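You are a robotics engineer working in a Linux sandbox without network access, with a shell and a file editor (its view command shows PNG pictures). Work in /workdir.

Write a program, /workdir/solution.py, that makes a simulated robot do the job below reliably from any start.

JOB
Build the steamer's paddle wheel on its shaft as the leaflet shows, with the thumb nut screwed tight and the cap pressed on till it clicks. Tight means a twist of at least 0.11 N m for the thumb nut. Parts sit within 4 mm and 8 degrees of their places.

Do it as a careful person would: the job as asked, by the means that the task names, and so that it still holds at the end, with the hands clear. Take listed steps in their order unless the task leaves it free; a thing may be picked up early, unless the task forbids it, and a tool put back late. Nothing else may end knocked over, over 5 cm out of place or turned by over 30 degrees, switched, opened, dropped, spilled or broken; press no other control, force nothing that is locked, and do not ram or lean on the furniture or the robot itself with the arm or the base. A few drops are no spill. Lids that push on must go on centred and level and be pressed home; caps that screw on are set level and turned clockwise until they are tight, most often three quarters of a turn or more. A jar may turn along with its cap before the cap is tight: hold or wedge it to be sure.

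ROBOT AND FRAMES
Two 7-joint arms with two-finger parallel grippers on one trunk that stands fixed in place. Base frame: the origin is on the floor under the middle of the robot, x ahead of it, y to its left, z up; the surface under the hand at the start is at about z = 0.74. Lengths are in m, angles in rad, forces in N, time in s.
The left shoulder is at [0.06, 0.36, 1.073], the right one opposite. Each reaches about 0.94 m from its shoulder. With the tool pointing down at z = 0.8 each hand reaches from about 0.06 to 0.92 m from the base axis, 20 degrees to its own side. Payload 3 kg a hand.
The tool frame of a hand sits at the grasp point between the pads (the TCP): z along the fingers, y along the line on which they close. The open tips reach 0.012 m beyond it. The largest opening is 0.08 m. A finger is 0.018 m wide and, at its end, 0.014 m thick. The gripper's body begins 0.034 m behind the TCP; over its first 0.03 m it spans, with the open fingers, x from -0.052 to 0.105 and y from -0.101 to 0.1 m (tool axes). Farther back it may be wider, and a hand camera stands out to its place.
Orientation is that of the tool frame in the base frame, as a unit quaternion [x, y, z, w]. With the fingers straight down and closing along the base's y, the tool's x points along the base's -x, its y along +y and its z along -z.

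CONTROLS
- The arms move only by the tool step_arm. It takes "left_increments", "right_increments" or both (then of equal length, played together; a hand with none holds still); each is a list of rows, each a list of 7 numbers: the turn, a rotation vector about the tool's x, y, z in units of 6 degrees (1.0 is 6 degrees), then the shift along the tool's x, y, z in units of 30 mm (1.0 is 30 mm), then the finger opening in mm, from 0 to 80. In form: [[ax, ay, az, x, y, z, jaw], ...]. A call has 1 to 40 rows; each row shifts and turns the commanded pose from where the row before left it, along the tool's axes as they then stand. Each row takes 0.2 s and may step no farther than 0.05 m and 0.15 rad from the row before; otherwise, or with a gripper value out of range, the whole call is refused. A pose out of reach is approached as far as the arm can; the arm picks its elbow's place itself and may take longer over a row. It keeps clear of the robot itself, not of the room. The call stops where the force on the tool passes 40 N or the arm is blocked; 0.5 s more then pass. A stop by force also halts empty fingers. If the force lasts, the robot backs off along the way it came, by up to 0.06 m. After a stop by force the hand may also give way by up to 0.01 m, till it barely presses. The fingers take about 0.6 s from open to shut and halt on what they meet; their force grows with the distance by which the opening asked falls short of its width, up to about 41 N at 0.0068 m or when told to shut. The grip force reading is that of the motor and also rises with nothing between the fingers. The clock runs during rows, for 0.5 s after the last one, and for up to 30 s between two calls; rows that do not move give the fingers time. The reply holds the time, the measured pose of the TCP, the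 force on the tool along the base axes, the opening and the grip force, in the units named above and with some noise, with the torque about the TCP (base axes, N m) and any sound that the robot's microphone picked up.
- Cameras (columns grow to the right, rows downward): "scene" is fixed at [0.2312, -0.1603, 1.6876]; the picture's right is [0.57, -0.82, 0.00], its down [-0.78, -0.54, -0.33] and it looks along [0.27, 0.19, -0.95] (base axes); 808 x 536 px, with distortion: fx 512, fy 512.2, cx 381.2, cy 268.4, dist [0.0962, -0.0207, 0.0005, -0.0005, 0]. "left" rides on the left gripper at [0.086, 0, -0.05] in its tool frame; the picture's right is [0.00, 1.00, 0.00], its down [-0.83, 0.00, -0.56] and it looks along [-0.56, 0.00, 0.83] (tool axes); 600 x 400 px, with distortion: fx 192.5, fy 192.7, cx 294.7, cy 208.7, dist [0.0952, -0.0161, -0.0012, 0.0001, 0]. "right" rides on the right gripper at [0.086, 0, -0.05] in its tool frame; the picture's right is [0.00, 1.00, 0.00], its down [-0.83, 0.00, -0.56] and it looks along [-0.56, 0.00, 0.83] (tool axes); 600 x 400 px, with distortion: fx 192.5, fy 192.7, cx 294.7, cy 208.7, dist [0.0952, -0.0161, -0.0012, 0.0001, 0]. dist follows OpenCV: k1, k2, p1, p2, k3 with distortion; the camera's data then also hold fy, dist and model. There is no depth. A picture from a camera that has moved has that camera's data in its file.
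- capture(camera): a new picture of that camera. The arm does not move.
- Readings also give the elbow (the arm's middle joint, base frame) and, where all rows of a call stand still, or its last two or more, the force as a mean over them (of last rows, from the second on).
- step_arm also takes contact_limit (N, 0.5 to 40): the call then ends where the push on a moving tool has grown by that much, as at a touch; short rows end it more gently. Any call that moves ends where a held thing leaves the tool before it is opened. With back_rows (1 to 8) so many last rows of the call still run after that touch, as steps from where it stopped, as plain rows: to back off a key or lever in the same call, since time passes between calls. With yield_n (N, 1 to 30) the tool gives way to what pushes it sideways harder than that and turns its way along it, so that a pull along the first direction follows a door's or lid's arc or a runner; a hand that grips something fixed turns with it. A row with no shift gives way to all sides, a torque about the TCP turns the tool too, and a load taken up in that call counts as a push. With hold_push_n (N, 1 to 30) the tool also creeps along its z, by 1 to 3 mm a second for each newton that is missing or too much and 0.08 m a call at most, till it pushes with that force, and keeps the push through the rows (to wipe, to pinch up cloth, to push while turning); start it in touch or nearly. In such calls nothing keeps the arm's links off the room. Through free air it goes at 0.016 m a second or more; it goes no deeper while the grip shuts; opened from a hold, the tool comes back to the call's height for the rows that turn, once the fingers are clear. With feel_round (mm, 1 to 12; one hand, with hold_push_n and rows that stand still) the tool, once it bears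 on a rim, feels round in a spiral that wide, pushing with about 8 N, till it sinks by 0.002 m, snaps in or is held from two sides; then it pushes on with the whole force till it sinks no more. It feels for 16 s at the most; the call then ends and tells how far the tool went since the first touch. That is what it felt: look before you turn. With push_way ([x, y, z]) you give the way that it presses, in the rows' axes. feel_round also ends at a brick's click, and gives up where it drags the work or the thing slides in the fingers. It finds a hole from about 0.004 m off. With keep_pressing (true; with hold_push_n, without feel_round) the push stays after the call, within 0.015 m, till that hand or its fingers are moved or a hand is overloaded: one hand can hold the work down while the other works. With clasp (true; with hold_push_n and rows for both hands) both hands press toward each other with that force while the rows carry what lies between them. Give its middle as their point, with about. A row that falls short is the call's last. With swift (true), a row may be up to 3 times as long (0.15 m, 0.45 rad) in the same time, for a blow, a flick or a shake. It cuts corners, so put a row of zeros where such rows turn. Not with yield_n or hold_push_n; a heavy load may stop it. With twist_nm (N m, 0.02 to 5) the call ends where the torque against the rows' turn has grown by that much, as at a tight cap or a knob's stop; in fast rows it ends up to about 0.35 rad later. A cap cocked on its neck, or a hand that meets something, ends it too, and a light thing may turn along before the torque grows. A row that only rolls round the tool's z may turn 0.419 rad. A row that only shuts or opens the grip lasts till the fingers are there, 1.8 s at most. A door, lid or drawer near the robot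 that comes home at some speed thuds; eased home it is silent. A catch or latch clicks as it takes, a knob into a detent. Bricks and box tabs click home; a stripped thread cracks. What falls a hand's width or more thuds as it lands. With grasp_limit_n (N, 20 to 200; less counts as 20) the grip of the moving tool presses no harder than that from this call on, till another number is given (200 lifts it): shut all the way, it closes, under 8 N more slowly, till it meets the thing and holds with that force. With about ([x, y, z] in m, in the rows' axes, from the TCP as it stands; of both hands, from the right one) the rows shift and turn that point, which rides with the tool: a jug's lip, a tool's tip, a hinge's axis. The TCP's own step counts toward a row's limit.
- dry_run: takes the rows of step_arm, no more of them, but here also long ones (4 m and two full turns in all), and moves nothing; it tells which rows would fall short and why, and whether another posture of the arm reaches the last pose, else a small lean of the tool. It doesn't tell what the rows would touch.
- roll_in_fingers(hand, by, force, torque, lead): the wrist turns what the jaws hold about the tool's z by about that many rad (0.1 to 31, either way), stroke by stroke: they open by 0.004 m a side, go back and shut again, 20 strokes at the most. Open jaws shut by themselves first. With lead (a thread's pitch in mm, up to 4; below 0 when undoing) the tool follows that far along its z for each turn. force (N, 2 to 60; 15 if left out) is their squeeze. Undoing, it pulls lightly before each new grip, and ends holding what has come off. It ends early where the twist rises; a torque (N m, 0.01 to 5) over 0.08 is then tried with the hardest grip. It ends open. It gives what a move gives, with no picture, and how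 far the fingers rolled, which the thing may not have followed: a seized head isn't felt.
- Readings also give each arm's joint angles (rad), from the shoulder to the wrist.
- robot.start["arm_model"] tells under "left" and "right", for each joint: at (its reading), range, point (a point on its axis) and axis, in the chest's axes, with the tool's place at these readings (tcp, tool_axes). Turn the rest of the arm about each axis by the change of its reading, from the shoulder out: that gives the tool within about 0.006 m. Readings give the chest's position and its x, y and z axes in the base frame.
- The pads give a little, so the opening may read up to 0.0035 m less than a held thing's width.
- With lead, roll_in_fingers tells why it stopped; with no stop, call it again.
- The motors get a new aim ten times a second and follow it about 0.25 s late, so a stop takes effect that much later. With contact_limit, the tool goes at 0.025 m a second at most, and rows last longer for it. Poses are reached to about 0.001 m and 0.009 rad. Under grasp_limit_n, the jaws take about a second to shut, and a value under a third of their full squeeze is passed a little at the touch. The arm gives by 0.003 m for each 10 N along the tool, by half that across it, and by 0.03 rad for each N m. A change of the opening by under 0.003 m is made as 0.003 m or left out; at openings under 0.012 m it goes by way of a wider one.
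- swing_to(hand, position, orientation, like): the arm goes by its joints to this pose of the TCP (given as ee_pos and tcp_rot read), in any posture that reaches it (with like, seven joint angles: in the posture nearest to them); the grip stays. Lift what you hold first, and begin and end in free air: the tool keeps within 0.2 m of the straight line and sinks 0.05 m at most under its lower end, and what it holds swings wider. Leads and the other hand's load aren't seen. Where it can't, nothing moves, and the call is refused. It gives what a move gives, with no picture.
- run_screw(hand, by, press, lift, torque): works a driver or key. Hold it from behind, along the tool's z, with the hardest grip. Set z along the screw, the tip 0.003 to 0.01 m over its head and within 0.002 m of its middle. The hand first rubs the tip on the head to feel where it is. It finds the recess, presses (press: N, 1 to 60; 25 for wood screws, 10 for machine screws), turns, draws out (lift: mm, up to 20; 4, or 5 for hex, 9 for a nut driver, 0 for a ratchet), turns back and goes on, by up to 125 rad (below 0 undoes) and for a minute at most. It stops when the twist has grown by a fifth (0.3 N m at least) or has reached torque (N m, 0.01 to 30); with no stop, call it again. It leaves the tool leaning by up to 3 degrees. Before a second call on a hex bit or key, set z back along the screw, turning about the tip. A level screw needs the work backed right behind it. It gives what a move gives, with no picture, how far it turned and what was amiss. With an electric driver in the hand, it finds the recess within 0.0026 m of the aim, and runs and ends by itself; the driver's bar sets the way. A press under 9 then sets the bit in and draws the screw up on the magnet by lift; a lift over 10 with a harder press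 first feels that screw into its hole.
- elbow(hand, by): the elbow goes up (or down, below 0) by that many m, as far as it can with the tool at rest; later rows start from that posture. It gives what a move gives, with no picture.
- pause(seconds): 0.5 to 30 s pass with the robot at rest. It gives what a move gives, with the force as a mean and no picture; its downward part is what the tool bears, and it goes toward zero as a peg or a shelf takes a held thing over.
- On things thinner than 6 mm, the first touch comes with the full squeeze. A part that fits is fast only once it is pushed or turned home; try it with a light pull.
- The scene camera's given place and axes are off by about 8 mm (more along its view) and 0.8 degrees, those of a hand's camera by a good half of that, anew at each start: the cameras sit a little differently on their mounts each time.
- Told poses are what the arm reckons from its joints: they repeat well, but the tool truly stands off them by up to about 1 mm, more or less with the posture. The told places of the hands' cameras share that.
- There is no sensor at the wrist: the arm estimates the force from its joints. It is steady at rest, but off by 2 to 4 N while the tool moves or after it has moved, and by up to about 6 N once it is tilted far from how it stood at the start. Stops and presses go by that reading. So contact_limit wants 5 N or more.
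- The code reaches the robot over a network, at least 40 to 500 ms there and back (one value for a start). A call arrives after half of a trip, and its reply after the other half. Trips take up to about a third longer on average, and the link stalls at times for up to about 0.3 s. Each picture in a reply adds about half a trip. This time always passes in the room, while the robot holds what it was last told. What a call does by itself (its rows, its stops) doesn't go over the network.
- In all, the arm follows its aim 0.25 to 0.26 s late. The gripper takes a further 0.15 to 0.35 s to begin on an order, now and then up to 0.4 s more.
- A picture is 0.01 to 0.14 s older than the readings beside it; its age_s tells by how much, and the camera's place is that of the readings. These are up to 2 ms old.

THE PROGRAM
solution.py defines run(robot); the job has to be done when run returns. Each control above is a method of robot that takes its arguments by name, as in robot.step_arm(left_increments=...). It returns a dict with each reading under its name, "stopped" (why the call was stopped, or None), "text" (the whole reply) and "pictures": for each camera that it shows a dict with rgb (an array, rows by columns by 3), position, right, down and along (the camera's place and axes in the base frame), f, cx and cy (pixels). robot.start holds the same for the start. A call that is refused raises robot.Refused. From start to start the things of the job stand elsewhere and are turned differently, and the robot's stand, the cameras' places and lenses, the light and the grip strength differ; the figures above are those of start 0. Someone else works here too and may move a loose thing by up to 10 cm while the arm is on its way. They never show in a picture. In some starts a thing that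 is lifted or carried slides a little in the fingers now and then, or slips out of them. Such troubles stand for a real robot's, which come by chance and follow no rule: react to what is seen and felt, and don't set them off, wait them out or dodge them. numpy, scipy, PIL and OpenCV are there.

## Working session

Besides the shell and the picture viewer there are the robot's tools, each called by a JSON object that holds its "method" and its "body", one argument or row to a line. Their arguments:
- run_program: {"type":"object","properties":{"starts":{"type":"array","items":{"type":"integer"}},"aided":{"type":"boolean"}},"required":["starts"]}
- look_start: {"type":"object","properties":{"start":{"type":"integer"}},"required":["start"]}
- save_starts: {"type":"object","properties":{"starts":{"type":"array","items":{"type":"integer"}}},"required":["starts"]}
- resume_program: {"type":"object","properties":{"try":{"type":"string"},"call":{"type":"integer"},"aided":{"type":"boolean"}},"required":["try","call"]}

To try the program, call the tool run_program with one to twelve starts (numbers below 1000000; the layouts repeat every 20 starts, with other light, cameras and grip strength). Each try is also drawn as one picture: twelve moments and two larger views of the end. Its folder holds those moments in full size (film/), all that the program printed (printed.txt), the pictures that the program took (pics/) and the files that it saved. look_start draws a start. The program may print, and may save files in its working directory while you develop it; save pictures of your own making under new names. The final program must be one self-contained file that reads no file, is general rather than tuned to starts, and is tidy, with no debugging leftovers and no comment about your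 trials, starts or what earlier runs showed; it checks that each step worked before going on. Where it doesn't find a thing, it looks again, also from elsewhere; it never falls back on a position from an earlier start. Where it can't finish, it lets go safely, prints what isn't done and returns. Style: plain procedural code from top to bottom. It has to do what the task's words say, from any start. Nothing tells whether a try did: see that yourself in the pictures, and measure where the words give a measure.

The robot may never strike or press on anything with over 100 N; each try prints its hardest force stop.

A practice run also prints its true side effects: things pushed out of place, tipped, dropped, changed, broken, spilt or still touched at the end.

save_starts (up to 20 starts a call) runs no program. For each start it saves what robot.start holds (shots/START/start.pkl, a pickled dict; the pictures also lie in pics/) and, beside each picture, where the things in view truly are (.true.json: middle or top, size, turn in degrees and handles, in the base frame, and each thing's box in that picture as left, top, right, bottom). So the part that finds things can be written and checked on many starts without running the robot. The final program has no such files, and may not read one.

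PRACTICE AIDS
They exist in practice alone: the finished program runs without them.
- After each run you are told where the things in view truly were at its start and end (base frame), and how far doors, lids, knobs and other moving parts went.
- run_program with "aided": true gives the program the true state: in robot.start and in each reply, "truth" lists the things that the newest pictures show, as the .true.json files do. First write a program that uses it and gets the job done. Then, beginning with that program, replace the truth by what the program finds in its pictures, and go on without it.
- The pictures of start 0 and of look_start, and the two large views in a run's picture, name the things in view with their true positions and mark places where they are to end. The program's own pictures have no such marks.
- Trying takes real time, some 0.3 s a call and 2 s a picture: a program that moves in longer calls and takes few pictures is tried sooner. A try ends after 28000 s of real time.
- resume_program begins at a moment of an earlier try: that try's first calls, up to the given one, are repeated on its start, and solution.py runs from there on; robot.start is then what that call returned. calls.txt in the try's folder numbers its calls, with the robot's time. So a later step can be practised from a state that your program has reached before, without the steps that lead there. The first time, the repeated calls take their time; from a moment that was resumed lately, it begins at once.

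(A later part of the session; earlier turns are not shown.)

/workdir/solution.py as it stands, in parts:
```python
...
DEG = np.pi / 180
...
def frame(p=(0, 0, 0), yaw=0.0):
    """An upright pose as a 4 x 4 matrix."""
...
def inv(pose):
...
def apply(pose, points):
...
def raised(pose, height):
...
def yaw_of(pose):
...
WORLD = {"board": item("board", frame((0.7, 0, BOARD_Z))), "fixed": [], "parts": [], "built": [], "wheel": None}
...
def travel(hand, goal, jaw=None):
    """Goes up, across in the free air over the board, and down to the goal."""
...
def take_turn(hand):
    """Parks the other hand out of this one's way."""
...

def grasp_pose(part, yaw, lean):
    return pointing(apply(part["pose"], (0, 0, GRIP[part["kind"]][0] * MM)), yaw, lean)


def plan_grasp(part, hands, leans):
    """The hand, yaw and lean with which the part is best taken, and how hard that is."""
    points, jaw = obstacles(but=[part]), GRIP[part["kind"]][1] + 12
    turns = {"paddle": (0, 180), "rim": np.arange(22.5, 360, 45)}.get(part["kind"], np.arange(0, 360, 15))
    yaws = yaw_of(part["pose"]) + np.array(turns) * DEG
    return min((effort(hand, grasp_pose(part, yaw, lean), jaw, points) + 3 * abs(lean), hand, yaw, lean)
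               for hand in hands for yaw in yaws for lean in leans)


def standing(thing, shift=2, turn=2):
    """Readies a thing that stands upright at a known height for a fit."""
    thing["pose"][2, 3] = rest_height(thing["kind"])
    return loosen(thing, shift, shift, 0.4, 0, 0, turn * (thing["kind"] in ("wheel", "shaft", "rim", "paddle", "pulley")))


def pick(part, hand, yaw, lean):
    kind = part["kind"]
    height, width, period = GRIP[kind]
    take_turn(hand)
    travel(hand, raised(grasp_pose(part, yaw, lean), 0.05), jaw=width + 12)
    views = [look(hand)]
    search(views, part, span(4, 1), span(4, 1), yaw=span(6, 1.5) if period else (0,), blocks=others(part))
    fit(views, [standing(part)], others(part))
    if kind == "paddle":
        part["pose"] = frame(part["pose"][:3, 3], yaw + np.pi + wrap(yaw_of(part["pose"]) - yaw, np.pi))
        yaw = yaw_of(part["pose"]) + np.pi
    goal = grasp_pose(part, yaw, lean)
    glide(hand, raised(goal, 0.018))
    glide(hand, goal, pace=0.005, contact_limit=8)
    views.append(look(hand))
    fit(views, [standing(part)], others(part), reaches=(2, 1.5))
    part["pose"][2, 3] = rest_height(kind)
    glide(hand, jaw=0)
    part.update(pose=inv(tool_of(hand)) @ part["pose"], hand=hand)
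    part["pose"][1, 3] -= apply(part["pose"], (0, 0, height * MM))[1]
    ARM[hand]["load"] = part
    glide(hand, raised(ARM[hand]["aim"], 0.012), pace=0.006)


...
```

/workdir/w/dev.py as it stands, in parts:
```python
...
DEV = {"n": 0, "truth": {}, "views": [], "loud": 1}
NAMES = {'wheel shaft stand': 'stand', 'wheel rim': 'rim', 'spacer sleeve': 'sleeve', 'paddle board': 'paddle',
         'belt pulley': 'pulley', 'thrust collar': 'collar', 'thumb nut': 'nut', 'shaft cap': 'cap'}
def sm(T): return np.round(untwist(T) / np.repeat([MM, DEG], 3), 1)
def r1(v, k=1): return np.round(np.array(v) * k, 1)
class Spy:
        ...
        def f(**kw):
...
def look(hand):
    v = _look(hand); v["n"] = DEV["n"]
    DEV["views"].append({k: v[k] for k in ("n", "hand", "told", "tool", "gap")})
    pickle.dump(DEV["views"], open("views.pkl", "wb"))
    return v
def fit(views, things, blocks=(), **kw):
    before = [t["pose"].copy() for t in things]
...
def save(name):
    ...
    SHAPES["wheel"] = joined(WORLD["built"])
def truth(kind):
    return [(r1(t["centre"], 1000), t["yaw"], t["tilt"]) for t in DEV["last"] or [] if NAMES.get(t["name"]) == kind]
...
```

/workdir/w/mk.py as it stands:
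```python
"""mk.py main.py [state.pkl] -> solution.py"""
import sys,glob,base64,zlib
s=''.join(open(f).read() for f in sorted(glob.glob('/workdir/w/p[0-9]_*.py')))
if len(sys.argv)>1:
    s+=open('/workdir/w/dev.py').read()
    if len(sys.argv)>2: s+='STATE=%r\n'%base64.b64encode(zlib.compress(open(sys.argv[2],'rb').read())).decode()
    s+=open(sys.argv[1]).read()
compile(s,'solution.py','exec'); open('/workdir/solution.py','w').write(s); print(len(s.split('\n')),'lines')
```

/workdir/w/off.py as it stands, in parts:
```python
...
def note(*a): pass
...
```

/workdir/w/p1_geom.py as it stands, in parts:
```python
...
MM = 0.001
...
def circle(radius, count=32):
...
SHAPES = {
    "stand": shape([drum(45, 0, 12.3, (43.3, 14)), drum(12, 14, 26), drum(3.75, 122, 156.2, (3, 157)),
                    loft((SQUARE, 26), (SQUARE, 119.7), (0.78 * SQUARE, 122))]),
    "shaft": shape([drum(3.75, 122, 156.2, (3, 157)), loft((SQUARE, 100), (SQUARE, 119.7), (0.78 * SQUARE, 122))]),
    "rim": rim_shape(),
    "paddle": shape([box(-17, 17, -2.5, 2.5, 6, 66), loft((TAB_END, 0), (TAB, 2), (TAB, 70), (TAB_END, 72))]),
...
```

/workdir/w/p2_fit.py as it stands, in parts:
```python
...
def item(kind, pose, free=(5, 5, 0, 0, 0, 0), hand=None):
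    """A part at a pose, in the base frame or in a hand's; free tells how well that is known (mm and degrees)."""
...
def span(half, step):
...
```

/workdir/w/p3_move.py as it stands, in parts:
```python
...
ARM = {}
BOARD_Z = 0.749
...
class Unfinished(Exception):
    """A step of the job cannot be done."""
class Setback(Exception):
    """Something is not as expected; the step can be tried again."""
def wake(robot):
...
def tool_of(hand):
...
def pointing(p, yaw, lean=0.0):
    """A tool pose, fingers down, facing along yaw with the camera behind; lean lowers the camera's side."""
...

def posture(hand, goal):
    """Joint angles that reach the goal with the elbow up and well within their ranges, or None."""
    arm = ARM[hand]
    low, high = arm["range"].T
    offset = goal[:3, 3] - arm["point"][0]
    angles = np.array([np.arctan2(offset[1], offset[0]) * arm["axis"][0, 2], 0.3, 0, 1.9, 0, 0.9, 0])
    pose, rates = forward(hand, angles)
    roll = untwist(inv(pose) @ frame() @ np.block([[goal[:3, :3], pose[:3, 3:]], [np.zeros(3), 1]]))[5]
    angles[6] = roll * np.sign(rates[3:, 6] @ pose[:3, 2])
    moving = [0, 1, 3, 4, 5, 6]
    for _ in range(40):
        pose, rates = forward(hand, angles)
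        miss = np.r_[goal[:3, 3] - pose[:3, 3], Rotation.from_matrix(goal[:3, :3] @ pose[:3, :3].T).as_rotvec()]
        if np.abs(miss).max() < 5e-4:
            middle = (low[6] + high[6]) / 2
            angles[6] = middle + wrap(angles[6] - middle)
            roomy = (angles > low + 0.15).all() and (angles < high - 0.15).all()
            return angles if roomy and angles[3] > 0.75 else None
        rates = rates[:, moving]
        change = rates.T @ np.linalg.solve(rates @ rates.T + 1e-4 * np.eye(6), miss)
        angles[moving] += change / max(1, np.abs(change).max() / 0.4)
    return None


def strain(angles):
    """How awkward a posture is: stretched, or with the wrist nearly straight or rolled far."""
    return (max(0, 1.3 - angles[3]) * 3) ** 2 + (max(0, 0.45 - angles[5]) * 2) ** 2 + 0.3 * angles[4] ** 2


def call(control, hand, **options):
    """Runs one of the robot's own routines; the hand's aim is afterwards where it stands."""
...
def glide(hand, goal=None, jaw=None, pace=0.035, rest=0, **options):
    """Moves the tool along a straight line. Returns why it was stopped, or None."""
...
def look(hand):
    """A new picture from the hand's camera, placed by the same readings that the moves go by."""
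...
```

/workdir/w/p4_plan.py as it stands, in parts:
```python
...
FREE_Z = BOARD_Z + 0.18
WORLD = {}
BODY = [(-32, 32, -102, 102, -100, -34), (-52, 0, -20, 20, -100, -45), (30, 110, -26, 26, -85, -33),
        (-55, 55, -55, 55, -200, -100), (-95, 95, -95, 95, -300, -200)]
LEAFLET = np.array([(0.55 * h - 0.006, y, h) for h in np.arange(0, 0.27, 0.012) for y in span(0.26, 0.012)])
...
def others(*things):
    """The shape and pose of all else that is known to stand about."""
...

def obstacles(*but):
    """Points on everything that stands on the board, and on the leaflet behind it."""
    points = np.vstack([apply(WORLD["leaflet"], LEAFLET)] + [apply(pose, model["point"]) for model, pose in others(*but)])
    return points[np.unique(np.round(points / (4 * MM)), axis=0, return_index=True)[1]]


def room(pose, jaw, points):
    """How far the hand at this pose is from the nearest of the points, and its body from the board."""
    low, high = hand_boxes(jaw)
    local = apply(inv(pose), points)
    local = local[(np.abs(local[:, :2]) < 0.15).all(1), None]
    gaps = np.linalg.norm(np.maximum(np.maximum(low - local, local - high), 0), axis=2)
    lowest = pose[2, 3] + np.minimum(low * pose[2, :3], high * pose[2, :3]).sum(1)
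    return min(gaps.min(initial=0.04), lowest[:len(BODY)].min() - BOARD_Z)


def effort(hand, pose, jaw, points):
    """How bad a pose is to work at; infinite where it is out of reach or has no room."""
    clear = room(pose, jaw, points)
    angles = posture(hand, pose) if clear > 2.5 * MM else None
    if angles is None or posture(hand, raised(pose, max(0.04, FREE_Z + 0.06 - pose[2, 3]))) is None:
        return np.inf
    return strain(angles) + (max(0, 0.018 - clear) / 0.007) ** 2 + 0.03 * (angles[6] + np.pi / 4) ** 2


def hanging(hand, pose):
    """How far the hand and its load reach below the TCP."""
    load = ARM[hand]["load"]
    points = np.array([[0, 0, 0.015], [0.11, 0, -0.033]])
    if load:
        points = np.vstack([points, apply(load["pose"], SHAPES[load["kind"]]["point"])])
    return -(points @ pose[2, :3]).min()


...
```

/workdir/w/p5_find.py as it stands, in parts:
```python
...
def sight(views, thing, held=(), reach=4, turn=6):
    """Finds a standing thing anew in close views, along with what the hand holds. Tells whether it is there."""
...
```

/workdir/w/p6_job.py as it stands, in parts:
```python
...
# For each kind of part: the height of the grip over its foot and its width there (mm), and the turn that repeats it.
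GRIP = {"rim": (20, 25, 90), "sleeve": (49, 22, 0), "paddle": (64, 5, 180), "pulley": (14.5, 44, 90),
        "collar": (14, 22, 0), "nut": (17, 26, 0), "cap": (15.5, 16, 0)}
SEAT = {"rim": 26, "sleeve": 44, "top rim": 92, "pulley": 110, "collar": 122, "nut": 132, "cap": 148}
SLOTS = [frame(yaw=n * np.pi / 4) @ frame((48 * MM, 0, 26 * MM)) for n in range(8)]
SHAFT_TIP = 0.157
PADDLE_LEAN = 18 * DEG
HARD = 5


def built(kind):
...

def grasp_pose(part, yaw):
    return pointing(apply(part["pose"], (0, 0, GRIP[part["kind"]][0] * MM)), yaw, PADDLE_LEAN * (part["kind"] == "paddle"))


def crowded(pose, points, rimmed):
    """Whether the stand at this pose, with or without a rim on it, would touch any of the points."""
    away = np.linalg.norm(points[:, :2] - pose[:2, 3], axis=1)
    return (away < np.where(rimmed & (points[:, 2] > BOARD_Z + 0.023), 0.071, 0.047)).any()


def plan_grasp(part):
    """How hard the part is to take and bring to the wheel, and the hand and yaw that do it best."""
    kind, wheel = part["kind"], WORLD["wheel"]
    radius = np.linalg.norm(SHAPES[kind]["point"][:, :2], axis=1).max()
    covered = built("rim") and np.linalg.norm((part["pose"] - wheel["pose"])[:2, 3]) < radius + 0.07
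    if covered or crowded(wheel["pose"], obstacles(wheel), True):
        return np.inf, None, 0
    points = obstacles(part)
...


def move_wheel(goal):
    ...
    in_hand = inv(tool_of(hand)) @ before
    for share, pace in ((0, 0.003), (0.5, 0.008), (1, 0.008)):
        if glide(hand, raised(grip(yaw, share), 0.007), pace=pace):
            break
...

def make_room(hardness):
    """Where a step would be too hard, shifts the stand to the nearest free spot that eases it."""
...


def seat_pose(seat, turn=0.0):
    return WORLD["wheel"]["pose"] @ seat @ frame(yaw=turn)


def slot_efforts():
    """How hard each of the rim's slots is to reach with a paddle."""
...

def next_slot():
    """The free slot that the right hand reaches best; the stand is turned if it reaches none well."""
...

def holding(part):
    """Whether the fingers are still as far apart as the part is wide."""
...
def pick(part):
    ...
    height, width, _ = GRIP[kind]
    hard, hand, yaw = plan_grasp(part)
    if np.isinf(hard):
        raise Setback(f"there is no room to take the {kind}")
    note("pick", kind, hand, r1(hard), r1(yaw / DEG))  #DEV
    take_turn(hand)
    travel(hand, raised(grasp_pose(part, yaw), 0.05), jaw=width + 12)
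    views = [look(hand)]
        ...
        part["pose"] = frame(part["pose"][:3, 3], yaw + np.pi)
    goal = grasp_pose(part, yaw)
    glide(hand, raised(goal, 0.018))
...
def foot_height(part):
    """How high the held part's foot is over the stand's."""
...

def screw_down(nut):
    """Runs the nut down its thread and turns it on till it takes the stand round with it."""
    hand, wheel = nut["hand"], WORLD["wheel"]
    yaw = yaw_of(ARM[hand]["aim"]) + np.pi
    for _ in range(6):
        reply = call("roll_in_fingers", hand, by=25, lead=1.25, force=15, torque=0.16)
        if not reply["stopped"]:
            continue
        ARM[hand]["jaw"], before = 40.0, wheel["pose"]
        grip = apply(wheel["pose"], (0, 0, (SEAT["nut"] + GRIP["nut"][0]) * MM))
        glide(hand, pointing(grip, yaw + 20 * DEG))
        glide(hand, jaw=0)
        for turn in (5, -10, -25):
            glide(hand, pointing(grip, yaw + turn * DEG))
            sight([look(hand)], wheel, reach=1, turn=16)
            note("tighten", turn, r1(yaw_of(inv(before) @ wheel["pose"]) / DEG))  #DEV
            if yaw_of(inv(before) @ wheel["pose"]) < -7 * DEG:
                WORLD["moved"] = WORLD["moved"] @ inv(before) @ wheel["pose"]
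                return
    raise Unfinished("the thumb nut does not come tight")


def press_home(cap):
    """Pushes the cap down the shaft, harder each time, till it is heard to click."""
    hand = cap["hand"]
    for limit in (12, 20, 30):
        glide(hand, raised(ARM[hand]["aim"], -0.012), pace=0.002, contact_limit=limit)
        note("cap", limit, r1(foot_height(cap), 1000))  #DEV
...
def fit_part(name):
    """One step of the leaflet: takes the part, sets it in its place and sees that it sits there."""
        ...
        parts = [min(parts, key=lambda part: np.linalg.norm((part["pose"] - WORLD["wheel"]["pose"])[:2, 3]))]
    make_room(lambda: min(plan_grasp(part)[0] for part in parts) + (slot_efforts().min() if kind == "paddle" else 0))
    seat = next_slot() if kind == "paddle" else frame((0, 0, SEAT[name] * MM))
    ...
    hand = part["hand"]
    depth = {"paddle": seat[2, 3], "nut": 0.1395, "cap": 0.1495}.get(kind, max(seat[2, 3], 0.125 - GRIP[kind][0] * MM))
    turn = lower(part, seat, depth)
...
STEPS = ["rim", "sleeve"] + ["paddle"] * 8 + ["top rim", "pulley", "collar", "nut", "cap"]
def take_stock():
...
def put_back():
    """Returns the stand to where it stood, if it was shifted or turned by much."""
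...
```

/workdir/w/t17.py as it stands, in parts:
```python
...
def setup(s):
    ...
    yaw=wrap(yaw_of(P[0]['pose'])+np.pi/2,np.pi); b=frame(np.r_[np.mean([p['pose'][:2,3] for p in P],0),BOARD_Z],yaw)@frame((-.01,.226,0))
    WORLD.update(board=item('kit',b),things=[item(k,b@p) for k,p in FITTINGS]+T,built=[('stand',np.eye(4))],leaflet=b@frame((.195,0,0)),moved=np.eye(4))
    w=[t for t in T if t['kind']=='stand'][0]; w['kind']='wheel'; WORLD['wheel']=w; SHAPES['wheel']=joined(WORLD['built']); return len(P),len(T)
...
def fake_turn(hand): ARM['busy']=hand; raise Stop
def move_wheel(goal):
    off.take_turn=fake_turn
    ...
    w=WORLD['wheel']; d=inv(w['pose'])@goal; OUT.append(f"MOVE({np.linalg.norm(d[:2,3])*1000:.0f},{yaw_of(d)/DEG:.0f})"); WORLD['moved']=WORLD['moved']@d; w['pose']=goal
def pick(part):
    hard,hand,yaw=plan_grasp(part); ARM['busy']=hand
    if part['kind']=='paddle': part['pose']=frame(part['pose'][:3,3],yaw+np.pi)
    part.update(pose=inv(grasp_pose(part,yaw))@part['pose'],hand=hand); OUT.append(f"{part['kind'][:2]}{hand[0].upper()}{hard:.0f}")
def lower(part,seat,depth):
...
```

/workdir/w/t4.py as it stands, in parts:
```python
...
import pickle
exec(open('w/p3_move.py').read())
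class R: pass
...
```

View /workdir/w/a.png

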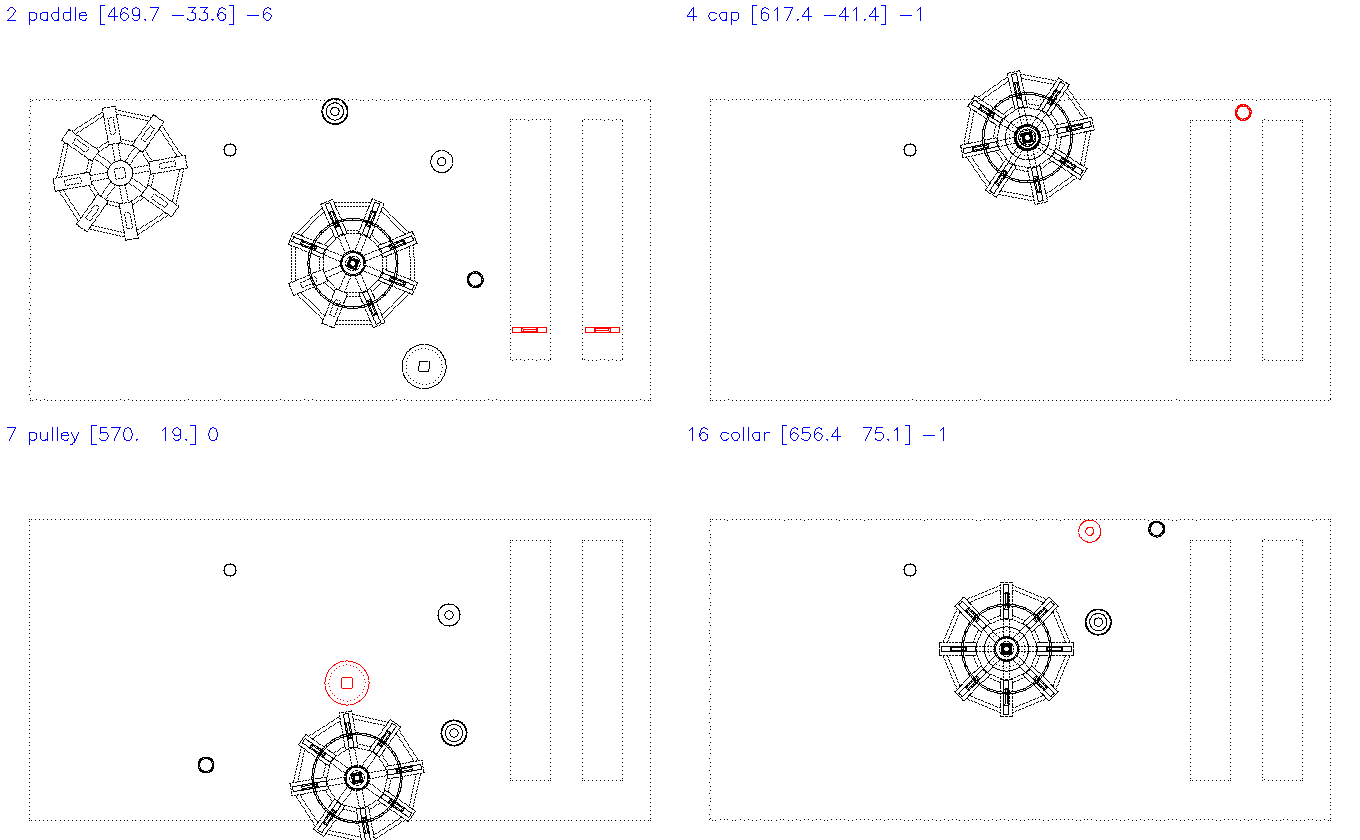

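```bash
cd /workdir/w; cat > t33.py <<'E'
from t17 import *
setup(2); print(np.round(ARM['right']['range'].T,2))
src=open('p3_move.py').read(); f=src[src.index('def posture'):src.index('def strain')].replace("return angles if roomy and angles[3] > 0.75 else None","return angles"); exec(f.replace('def posture','def post2'))
for p in WORLD['things']:
    if p['kind']=='paddle' and apply(inv(WORLD['board']['pose']),p['pose'][:3,3])[0]<-.05:
        for t in (0,np.pi):
            g=grasp_pose(p,yaw_of(p['pose'])+t); print(r1(p['pose'][:2,3],1000),r1(g[:3,0]),np.round(post2('right',g),2),np.round(post2('right',raised(g,.17)),2))
E
python3 t33.py
python3 - <<'E'
s=open('/workdir/w/dev.py').read()
s=s[:s.index('def truth(kind)')]+'''def note(*a): print(" ", *a)
def truth(kind):
    return [(r1(t["centre"], 1000).tolist(), t["yaw"], t["tilt"]) for t in DEV["last"] or [] if NAMES.get(t["name"]) == kind]
def part_of(kind): return [p for p in WORLD["things"] if p["kind"] == kind][0]
'''
open('/workdir/w/dev.py','w').write(s)
open('/workdir/w/mk.py','w').write('''"""mk.py main.py [state.pkl] -> solution.py"""
import sys,glob,base64,zlib
s=''.join(open(f).read() for f in sorted(glob.glob('/workdir/w/p[0-9]_*.py')))
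if len(sys.argv)>1:
    s+=open('/workdir/w/dev.py').read()
    if len(sys.argv)>2: s+='STATE=%r\\n'%base64.b64encode(zlib.compress(open(sys.argv[2],'rb').read())).decode()
    s+=open(sys.argv[1]).read()
else:
    s=''.join(l for l in s.splitlines(True) if not l.rstrip().endswith('#DEV'))
compile(s,'solution.py','exec'); open('/workdir/solution.py','w').write(s); print(len(s.split('\\n')),'lines')
''')
E
cat > m4.py <<'E'

def run(robot):
    wake(Spy(robot)); DEV['loud']=0; WORLD.update(things=[], leaflet=frame((0.7, 0, BOARD_Z)))
    take_turn('left')
    for jaw,lean in ((30,0),(30,18),(0,0)):
        g=pointing((0.40,0.15,BOARD_Z+0.02),0,lean*DEG)
        travel('left',g,jaw=jaw); glide('left',raised(g,-0.015),pace=0.001,contact_limit=5); glide('left',rest=3); print(r1(tool_of('left')[:3,3],1000),ARM['reading']['left_contact_force'])
        glide('left',raised(g,0.03))
E
python3 mk.py m4.py
```

```text
[[-2.86 -1.73 -2.86  0.1  -2.86 -0.58 -3.65]
 [ 2.86  1.73  2.86  3.04  2.86  3.12  2.08]]
[ 370. -214.] [ 0.1  0.9 -0.3] [ 0.48  0.1   0.    2.75 -0.53  0.53 -3.63] [ 0.55 -0.4   0.    2.7  -0.29  1.06 -3.89]
[ 370. -214.] [-0.1 -0.9 -0.3] [ 0.53  0.08  0.    2.82  1.36  0.26 -2.26] [ 0.35 -0.59  0.    2.91  0.43  0.72 -1.43]
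[ 363. -286.] [ 0.1  0.9 -0.3] [ 0.27  0.03  0.    2.86 -0.69  0.47 -3.68] [ 0.38 -0.54  0.    2.82 -0.32  1.03  2.24]
[ 363. -286.] [-0.1 -0.9 -0.3] [ 0.31  0.02  0.    2.9   1.26  0.3  -2.38] [ 0.12 -0.68  0.    2.96  0.42  0.84 -1.63]
1219 lines
```

{"method": "run_program", "body": {
  "starts": [0],
  "aided": true
}}

```text
start 0: the program ran to its end; ended at 33 s after 19 calls; force stops 0; side effects: none; picture: runs/018_start0/film.png
truly, at the start (base frame, m): wheel shaft stand middle [0.503, 0.006, 0.827], turned -46.0 degrees; wheel rim middle [0.465, 0.251, 0.758], turned -93.0 degrees; wheel rim middle [0.608, 0.236, 0.758], turned -83.0 degrees; spacer sleeve middle [0.514, 0.104, 0.773], turned 153.0 degrees; paddle board middle [0.432, -0.166, 0.787], turned -93.0 degrees; paddle board middle [0.492, -0.169, 0.787], turned -93.0 degrees; paddle board middle [0.552, -0.172, 0.787], turned -93.0 degrees; paddle board middle [0.612, -0.175, 0.787], turned -93.0 degrees; paddle board middle [0.429, -0.238, 0.787], turned -93.0 degrees; paddle board middle [0.489, -0.241, 0.787], turned -93.0 degrees; paddle board middle [0.549, -0.244, 0.787], turned -93.0 degrees; paddle board middle [0.609, -0.247, 0.787], turned -93.0 degrees; belt pulley middle [0.652, 0.051, 0.755], turned 119.0 degrees; thrust collar middle [0.398, 0.072, 0.754], turned -35.0 degrees; thumb nut middle [0.614, -0.131, 0.756], turned -5.0 degrees; shaft cap middle [0.582, 0.128, 0.757], turned -81.0 degrees
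truly, at the end (base frame, m): wheel shaft stand middle [0.503, 0.006, 0.827], turned -46.0 degrees; wheel rim middle [0.465, 0.251, 0.758], turned -93.0 degrees; wheel rim middle [0.608, 0.236, 0.758], turned -83.0 degrees; spacer sleeve middle [0.514, 0.104, 0.773], turned 153.0 degrees; paddle board middle [0.432, -0.166, 0.787], turned -93.0 degrees; paddle board middle [0.492, -0.169, 0.787], turned -93.0 degrees; paddle board middle [0.552, -0.172, 0.787], turned -93.0 degrees; paddle board middle [0.612, -0.175, 0.787], turned -93.0 degrees; paddle board middle [0.429, -0.238, 0.787], turned -93.0 degrees; paddle board middle [0.489, -0.241, 0.787], turned -93.0 degrees; paddle board middle [0.549, -0.244, 0.787], turned -93.0 degrees; paddle board middle [0.609, -0.247, 0.787], turned -93.0 degrees; belt pulley middle [0.652, 0.051, 0.755], turned 119.0 degrees; thrust collar middle [0.398, 0.072, 0.754], turned -35.0 degrees; thumb nut middle [0.614, -0.131, 0.756], turned -5.0 degrees; shaft cap middle [0.582, 0.128, 0.757], turned -81.0 degrees
#5 t9 step_arm l {'contact_limit': 5} p[400.6 150.  761.4] F[ 0.3 -0.1  0.3] Tz-0.06 gap29.8 gf0 stopped in row 11 (left hand): the force on the tool changed by as much as 
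[400.7 149.9 761.4] [0.6, -0.5, -0.2]
#11 t19 step_arm l {'contact_limit': 5} p[400.  150.4 763.5] F[0.1 0.  0.7] Tz-0.20 gap29.8 gf0 stopped in row 9 (left hand): the force on the tool changed by as much as w
[400.  150.2 763.5] [0.0, -0.1, 0.8]
#17 t30 step_arm l {'contact_limit': 5} p[399.1 149.8 761.5] F[-0.2 -1.2  0.2] Tz-0.06 gap0.0 gf32 stopped in row 12 (left hand): the force on the tool changed by as much as 
[399.1 149.9 761.5] [-0.4, -1.2, 0.3]
```

```bash
cd /workdir/w; python3 - <<'E'
s=open('p3_move.py').read()
s=s.replace('''            roomy = (angles > low + 0.15).all() and (angles < high - 0.15).all()
            return angles if roomy and angles[3] > 0.75 else None''','''            spare = np.where(np.arange(7) == 3, 0.05, 0.15)
            return angles if (angles > low + spare).all() and (angles < high - spare).all() and angles[3] > 0.75 else None''')
s=s.replace('''    """How awkward a posture is: stretched, or with the wrist nearly straight or rolled far."""
    return (max(0, 1.3 - angles[3]) * 3) ** 2 + (max(0, 0.45 - angles[5]) * 2) ** 2 + 0.3 * angles[4] ** 2''','''    """How awkward a posture is: stretched or folded, or with the wrist nearly straight or rolled far."""
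    excess = [3 * (1.3 - angles[3]), 8 * (angles[3] - 2.75), 2 * (0.45 - angles[5])]
    return (np.maximum(excess, 0) ** 2).sum() + 0.3 * angles[4] ** 2 + 0.03 * (angles[6] + np.pi / 4) ** 2''')
open('p3_move.py','w').write(s)
s=open('p4_plan.py').read()
s=s.replace("(-52, 0, -20, 20, -100, -45)","(-52, 0, -30, 30, -100, -36)")
a=s.index('def effort('); b=s.index('def hanging(')
s=s[:a]+'''def cramp(pose, jaw, points):
    """How badly the hand lacks room at this pose."""
    clear = room(pose, jaw, points)
    return (max(0, 0.018 - clear) / 0.007) ** 2 if clear > 2.5 * MM else np.inf


def effort(hand, pose, jaw, points):
    """How bad a pose is to work at; infinite where it is out of reach or has no room."""
    tight = cramp(pose, jaw, points)
    angles = posture(hand, pose) if np.isfinite(tight) else None
    if angles is None or posture(hand, raised(pose, max(0.04, FREE_Z + 0.06 - pose[2, 3]))) is None:
        return np.inf
    return strain(angles) + tight


'''+s[b:]
a=s.index('def obstacles('); b=s.index('def room(')
s=s[:a]+'''def thinned(points):
    return points[np.unique(np.round(points / (4 * MM)), axis=0, return_index=True)[1]]


def obstacles(*but):
    """Points on everything that stands on the board, and on the leaflet behind it."""
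    clouds = [apply(pose, model["point"]) for model, pose in others(*but)]
    return thinned(np.vstack(clouds + [apply(WORLD["leaflet"], LEAFLET)]))


'''+s[b:]
open('p4_plan.py','w').write(s)

s=open('p6_job.py').read()
s=s.replace('"paddle": (64, 5, 180)','"paddle": (62, 5, 180)').replace("PADDLE_LEAN = 18 * DEG\nHARD = 5\n","LEAN = 18 * DEG\n")
a=s.index('def grasp_pose('); b=s.index('def crowded(')
s=s[:a]+'''def grasp_pose(part, yaw, lean):
    return pointing(apply(part["pose"], (0, 0, (GRIP[part["kind"]][0] + 7 * abs(np.sin(lean))) * MM)), yaw, lean)


def grasps(part):
    """The ways to take the part if the wheel were not there, easiest first: effort, hand, yaw and lean."""
    kind, points = part["kind"], obstacles(part, WORLD["wheel"])
    turns = {"paddle": (0, 180), "rim": np.arange(22.5, 360, 45)}.get(kind, np.arange(0, 360, 15))
    leans = {"paddle": [LEAN], "rim": [0]}.get(kind, [0, LEAN, -LEAN])
    usual = "right" if kind == "paddle" else ARM["busy"]
    ways = [(effort(hand, grasp_pose(part, yaw, lean), GRIP[kind][1] + 12, points) + (lean != leans[0])
             + (hand != usual) * (2 if kind == "paddle" else 0.3), hand, yaw, lean)
            for hand in HANDS for yaw in yaw_of(part["pose"]) + np.array(turns) * DEG for lean in leans]
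    return sorted(way for way in ways if np.isfinite(way[0]))


'''+s[b:]
a=s.index('def plan_grasp('); b=s.index('def move_wheel(')
s=s[:a]+'''def best_grasp(parts, ways, points):
    """Of these parts and their ways, the easiest with the wheel where it stands: effort, part, hand, yaw and lean."""
    pose, best = WORLD["wheel"]["pose"], (np.inf, None, None, 0, 0)
    if crowded(pose, points, True):
        return best
    wheel = thinned(apply(pose, SHAPES["wheel"]["point"]))
    at_wheel = {hand: effort(hand, pointing(apply(pose, (0, 0, SHAFT_TIP + 0.04)), 0), 40, points) for hand in HANDS}
    for part, own in zip(parts, ways):
        radius = np.linalg.norm(SHAPES[part["kind"]]["point"][:, :2], axis=1).max()
        if built("rim") and np.linalg.norm((part["pose"] - pose)[:2, 3]) < radius + 0.07:
            continue
        for hard, hand, yaw, lean in own:
            if hard + at_wheel[hand] < best[0]:
                hard += at_wheel[hand] + cramp(grasp_pose(part, yaw, lean), GRIP[part["kind"]][1] + 12, wheel)
                best = min(best, (hard, part, hand, yaw, lean), key=lambda way: way[0])
    return best


'''+s[b:]
a=s.index('def make_room('); b=s.index('def seat_pose(')
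s=s[:a]+'''def plan_grasp(parts):
    """The part to take next, and the hand, yaw and lean for it; the stand is shifted first if it is in the way."""
    wheel, board = WORLD["wheel"], inv(WORLD["board"]["pose"])
    here, points, ways = wheel["pose"], obstacles(wheel), [grasps(part) for part in parts]
    least, best = best_grasp(parts, ways, points)[0], here
    bounds = np.maximum(np.abs(apply(board, here[:3, 3])[:2]), (0.12, 0.27))
    for distance in np.arange(0.015, 0.16, 0.015):
        bother = 2 + 15 * distance
        for way in circle(distance, 16) if bother < least else ():
            path = [frame((*share * way, 0)) @ here for share in np.linspace(0.1, 1, 10)]
            on_board = (np.abs(apply(board, path[-1][:3, 3])[:2]) < bounds).all()
            if on_board and not any(crowded(pose, points, bool(built("rim"))) for pose in path):
                wheel["pose"] = path[-1]
                hard = best_grasp(parts, ways, points)[0] + bother
                least, best = (hard, path[-1]) if hard < least else (least, best)
    wheel["pose"] = here
    if np.isinf(least):
        raise Unfinished(f"there is no room to take the {parts[0]['kind']}")
    if best is not here:
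        move_wheel(best)
    hard, *grasp = best_grasp(parts, ways, points)
    if np.isinf(hard):
        raise Setback("the stand is still in the way")
    note("grasp", parts[0]["kind"], grasp[1], r1(hard), r1(np.array(grasp[2:]) / DEG))  #DEV
    return grasp


'''+s[b:]
a=s.index('def slot_efforts('); b=s.index('def holding(')
s=s[:a]+'''def next_slot(hand):
    """The free slot that the hand reaches best; the stand is turned if it reaches none well."""
    free = [n for n, slot in enumerate(SLOTS) if not any(np.allclose(slot, seat) for seat in built("paddle"))]
    points, paddles = obstacles(WORLD["wheel"]), [item("paddle", seat_pose(slot)) for slot in SLOTS]
    efforts = np.array([effort(hand, grasp_pose(p, yaw_of(p["pose"]) + np.pi, LEAN), 17, points) for p in paddles])
    easy = efforts < efforts.min() + 1
    if not easy.any():
        raise Unfinished("the rim's slots cannot be reached")
    steps = 0
    if not easy[free].any():
        steps = max(range(-3, 5), key=lambda k: (np.roll(easy, -k)[free].sum(), -abs(k)))
        move_wheel(WORLD["wheel"]["pose"] @ frame(yaw=steps * np.pi / 4))
    return SLOTS[min(free, key=lambda n: efforts[(n + steps) % 8])]


'''+s[b:]
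s=s.replace('''def pick(part):''','''def pick(part, hand, yaw, lean):''')
s=s.replace('''    hard, hand, yaw = plan_grasp(part)
    if np.isinf(hard):
        raise Setback(f"there is no room to take the {kind}")
    note("pick", kind, hand, r1(hard), r1(yaw / DEG))  #DEV
''','')
s=s.replace("grasp_pose(part, yaw), 0.05)","grasp_pose(part, yaw, lean), 0.05)").replace("goal = grasp_pose(part, yaw)","goal = grasp_pose(part, yaw, lean)")
a=s.index('    make_room(lambda'); b=s.index('    depth = {')
s=s[:a]+'''    part, hand, yaw, lean = plan_grasp(parts)
    seat = next_slot(hand) if kind == "paddle" else frame((0, 0, SEAT[name] * MM))
    pick(part, hand, yaw, lean)
'''+s[b:]
s=s.replace('''max(seat[2, 3], 0.125 - GRIP[kind][0] * MM))''','''max(seat[2, 3], 0.125 - GRIP[kind][0] * MM))''')
a=s.index('def screw_down('); b=s.index('def press_home(')
s=s[:a]+'''def screw_down(nut):
    """Runs the nut down its thread and turns it on till it takes the stand round with it."""
    hand, wheel, points = nut["hand"], WORLD["wheel"], obstacles(WORLD["wheel"])
    grip = apply(wheel["pose"], (0, 0, (SEAT["nut"] + GRIP["nut"][0]) * MM))
    yaw = yaw_of(ARM[hand]["aim"]) + np.pi
    yaw += min(span(90, 15) * DEG, key=lambda turn: abs(turn) + max(
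        effort(hand, pointing(grip, yaw + turn + more * DEG), 40, points) for more in (-40, 0, 40)))
    glide(hand, jaw=40)
    glide(hand, pointing(grip + (0, 0, foot_height(nut) - SEAT["nut"] * MM), yaw))
    for _ in range(6):
        reply = call("roll_in_fingers", hand, by=25, lead=1.25, force=15, torque=0.16)
        if not reply["stopped"]:
            continue
        before = wheel["pose"]
        glide(hand, pointing(grip, yaw + 20 * DEG), jaw=40)
        glide(hand, jaw=0)
        for turn in (5, -10, -25):
            glide(hand, pointing(grip, yaw + turn * DEG))
            sight([look(hand)], wheel, reach=1, turn=16)
            note("tighten", turn, r1(yaw_of(inv(before) @ wheel["pose"]) / DEG))  #DEV
            if yaw_of(inv(before) @ wheel["pose"]) < -7 * DEG:
                WORLD["moved"] = WORLD["moved"] @ inv(before) @ wheel["pose"]
                return
    raise Unfinished("the thumb nut does not come tight")


'''+s[b:]
open('p6_job.py','w').write(s)
s=open('t17.py').read()
s=s.replace('''def pick(part):
    hard,hand,yaw=plan_grasp(part); ARM['busy']=hand''','''def pick(part,hand,yaw,lean):
    hard=effort(hand,grasp_pose(part,yaw,lean),GRIP[part['kind']][1]+12,obstacles(part)); ARM['busy']=hand''').replace("inv(grasp_pose(part,yaw))","inv(grasp_pose(part,yaw,lean))").replace("{hard:.0f}\")","{hard:.0f}{'' if lean==0 or part['kind']=='paddle' else '+-'[int(lean<0)]}\")").replace("frame((.195,0,0))","frame(({4:.225,16:.225,12:.225}.get(s,.195),0,0))")
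open('t17.py','w').write(s)
E
(OMP_NUM_THREADS=1 python3 t17.py 0 1 2 3 4 5 6 7 8 9 > o1.txt 2>&1 &  OMP_NUM_THREADS=1 python3 t17.py 10 11 12 13 14 15 16 17 18 19 > o2.txt 2>&1; wait); cat o1.txt o2.txt | sed 's/ paR[01]\/[01]/./g; s/ (8, 16)//'
```

```text
0 riR0/0 slR0/0...... MOVE(0,-90).. riL0/0 puL1/0 MOVE(15,-0) coL0/0 nuL0/0 caL0/0 MOVE(15,90) 6
1 riL0/0 slL0/0.... MOVE(0,180).... riL0/0 puL0/0 MOVE(76,-0) coL0/0 nuR0+/0 MOVE(61,-0) caR0/0 MOVE(97,-180) 14
2 riR0/0 slR0-/0...... MOVE(0,-90) paR2/0. riR0/0 puL1+/0 coL0/0 MOVE(30,-0) nuL0/0 MOVE(46,-0) caL0/0 MOVE(21,90) 14
3 riL0/0 slR0/0...... MOVE(0,-90).. riL0/0 puL0/0 coR0/0 MOVE(61,0) nuR0/0 MOVE(76,0) caR0/0 MOVE(54,90) 12
4 MOVE(30,0) riL0/0 slL0/0.... MOVE(0,180).... riR0/0 puR0/0 MOVE(46,0) coR0/0 nuR0/0 caR4/0 MOVE(32,-180) 8
5 riL1/0 slL0/0.... MOVE(0,180).... riL1/0 puL0/0 coR0/0 MOVE(30,0) nuR1/0 caR0/0 MOVE(30,-180) 4
6 riL0/0 slL0/0..... MOVE(0,-135)... riL0/0 puR1/0 coR0/0 nuR1+/0 MOVE(46,-0) caR0/0 MOVE(46,135) 10
7 riL0/0 slL0/0...... MOVE(0,-90).. riL0/0 MOVE(30,-0) puL1+/0 coL0/0 MOVE(61,-0) nuL0/0 caL0+/0 MOVE(35,90) 9
8 riL0/0 slL0/0...... MOVE(0,-90).. riL0/0 puL0/0 coL0/0 MOVE(30,0) nuL0/0 MOVE(46,0) caR0/0 MOVE(32,90) 10
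9 riL0/0 slL0/0...... MOVE(0,-90).. riL0/0 puL0+/0 MOVE(46,0) coL0/0 nuL1/0 caL0/0 MOVE(46,90) 6
10 riL0/0 slR1/0..... MOVE(0,-135)... riL0/0 puL0/0 coL1+/0 nuL0/0 MOVE(15,-0) caR0/0 MOVE(15,135) 6
11 riR0/0 slR0/0...... MOVE(0,-90).. riL0/0 puL0/0 coL1/0 MOVE(46,-0) nuL0/0 caL0/0 MOVE(46,90) 8
12 MOVE(15,0) riL0/0 slL0/0..... MOVE(0,-135)... riR0/0 puR0/0 coL1/0 MOVE(106,0) nuL0/0 MOVE(76,0) caL0/0 MOVE(140,135) 13
13 MOVE(15,0) riL0/0 slL0/0..... MOVE(0,-135)... riR0/0 puR0/0 MOVE(30,-0) coL0/0 MOVE(15,-0) nuR0/0 caR1/0 MOVE(47,135) 9
14 riL0/0 slL0/0..... MOVE(0,-135)... riL0/0 puL2/0 coR0/0 nuR1+/0 caR4/0 MOVE(0,135) 4
15 riL0/0 slL0/0...... MOVE(0,-90).. riL0/0 puL0/0 coL1/0 nuL1/0 caL3+/0 MOVE(0,90) 4
16 MOVE(15,0) riL0/0 slL0/0.... MOVE(0,180).... riL0/0 puL0/0 MOVE(30,0) coL0-/0 nuR1+/0 caR0-/0 MOVE(28,-180) 9
17 riL0/0 slL0/0...... MOVE(0,-90).. riR0/0 MOVE(30,0) puR0/0 MOVE(76,0) coR0/0 MOVE(61,0) nuR0/0 caR0/0 MOVE(111,90) 13
18 riL0/0 slL0/0...... MOVE(0,-90).. riR0/0 puL0/0 MOVE(15,-0) coL0/0 nuL0/0 MOVE(46,-0) caR0/0 MOVE(30,90) 7
19 riL0/0 slL0/0.... MOVE(0,180).... riL0/0 puL1/0 MOVE(46,0) coL0/0 MOVE(76,0) nuL0/0 caL0/0 MOVE(54,-180) 10
```

```bash
cd /workdir/w; python3 - <<'E'
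s=open('p6_job.py').read()
s=s.replace('''    for share, pace in ((0, 0.003), (0.5, 0.008), (1, 0.008)):
        if glide(hand, raised(grip(yaw, share), 0.007), pace=pace):''','''    blocked = any(crowded(frame(share * shift) @ before, points, False) for share in np.linspace(0.1, 0.9, 9))
    for share, pace in ((0, 0.003), (0.5, 0.008), (1, 0.008)):
        if glide(hand, raised(grip(yaw, share), 0.026 if blocked else 0.007), pace=pace):''')
open('p6_job.py','w').write(s)
s=open('dev.py').read()
s=s.replace('''def sm(T)''','''say = print
def print(*a):
    with open("log.txt", "a") as f: say(*a, file=f)
def sm(T)''',1)
s=s.replace('''    pickle.dump(DEV["views"], open("views.pkl", "wb"))
''','''    pickle.dump(DEV["views"], open("views.pkl", "wb"))
    audit(v)
''')
s+='''MID = {"wheel": 78.5, "rim": 9, "sleeve": 24, "paddle": 36, "pulley": 6, "collar": 5, "nut": 7, "cap": 7.5}
def audit(v):
    if not WORLD.get("wheel") or not DEV.get("last"): return
    mine = [(t["kind"], (tool_of(t["hand"]) if t["hand"] else np.eye(4)) @ t["pose"], bool(t["hand"])) for t in WORLD["things"] if t["kind"] in MID]
    mine += [(k, WORLD["wheel"]["pose"] @ s, False) for k, s in WORLD["built"][1:]]
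    for t in DEV["last"]:
        k = NAMES.get(t["name"], "").replace("stand", "wheel")
        own = [(np.array(t["centre"]) - apply(p, (0, 0, MID[k] * MM)), h) for kk, p, h in mine if kk == k]
        if not own: continue
        d, h = min(own, key=lambda o: np.linalg.norm(o[0]))
        key = (k, tuple(t["centre"]))
        if (np.linalg.norm(d) > (2.5 if h else 4) * MM or t["tilt"] > 2) and key not in DEV.setdefault("told", set()):
            DEV["told"].add(key); print(f"  TRUTH #{DEV['n']} {k}{' held' * h} at {r1(t['centre'], 1000)} off {r1(d, 1000)} tilt {t['tilt']}")
'''
open('dev.py','w').write(s)
E
cat > m5.py <<'E'

def run(robot):
    wake(Spy(robot)); DEV['loud']=1
    try:
        take_stock(); save('stock')
        for n,name in enumerate(STEPS):
            fit_part(name); save(f'{n}')
        put_back(); save('end'); say('done')
    except (Setback,Unfinished,robot.Refused) as e:
        print('STOP',repr(e)); say('STOP',name,repr(e)); save('stop'); look(ARM['busy'])
E
python3 mk.py m5.py
```

```text
1260 lines
```

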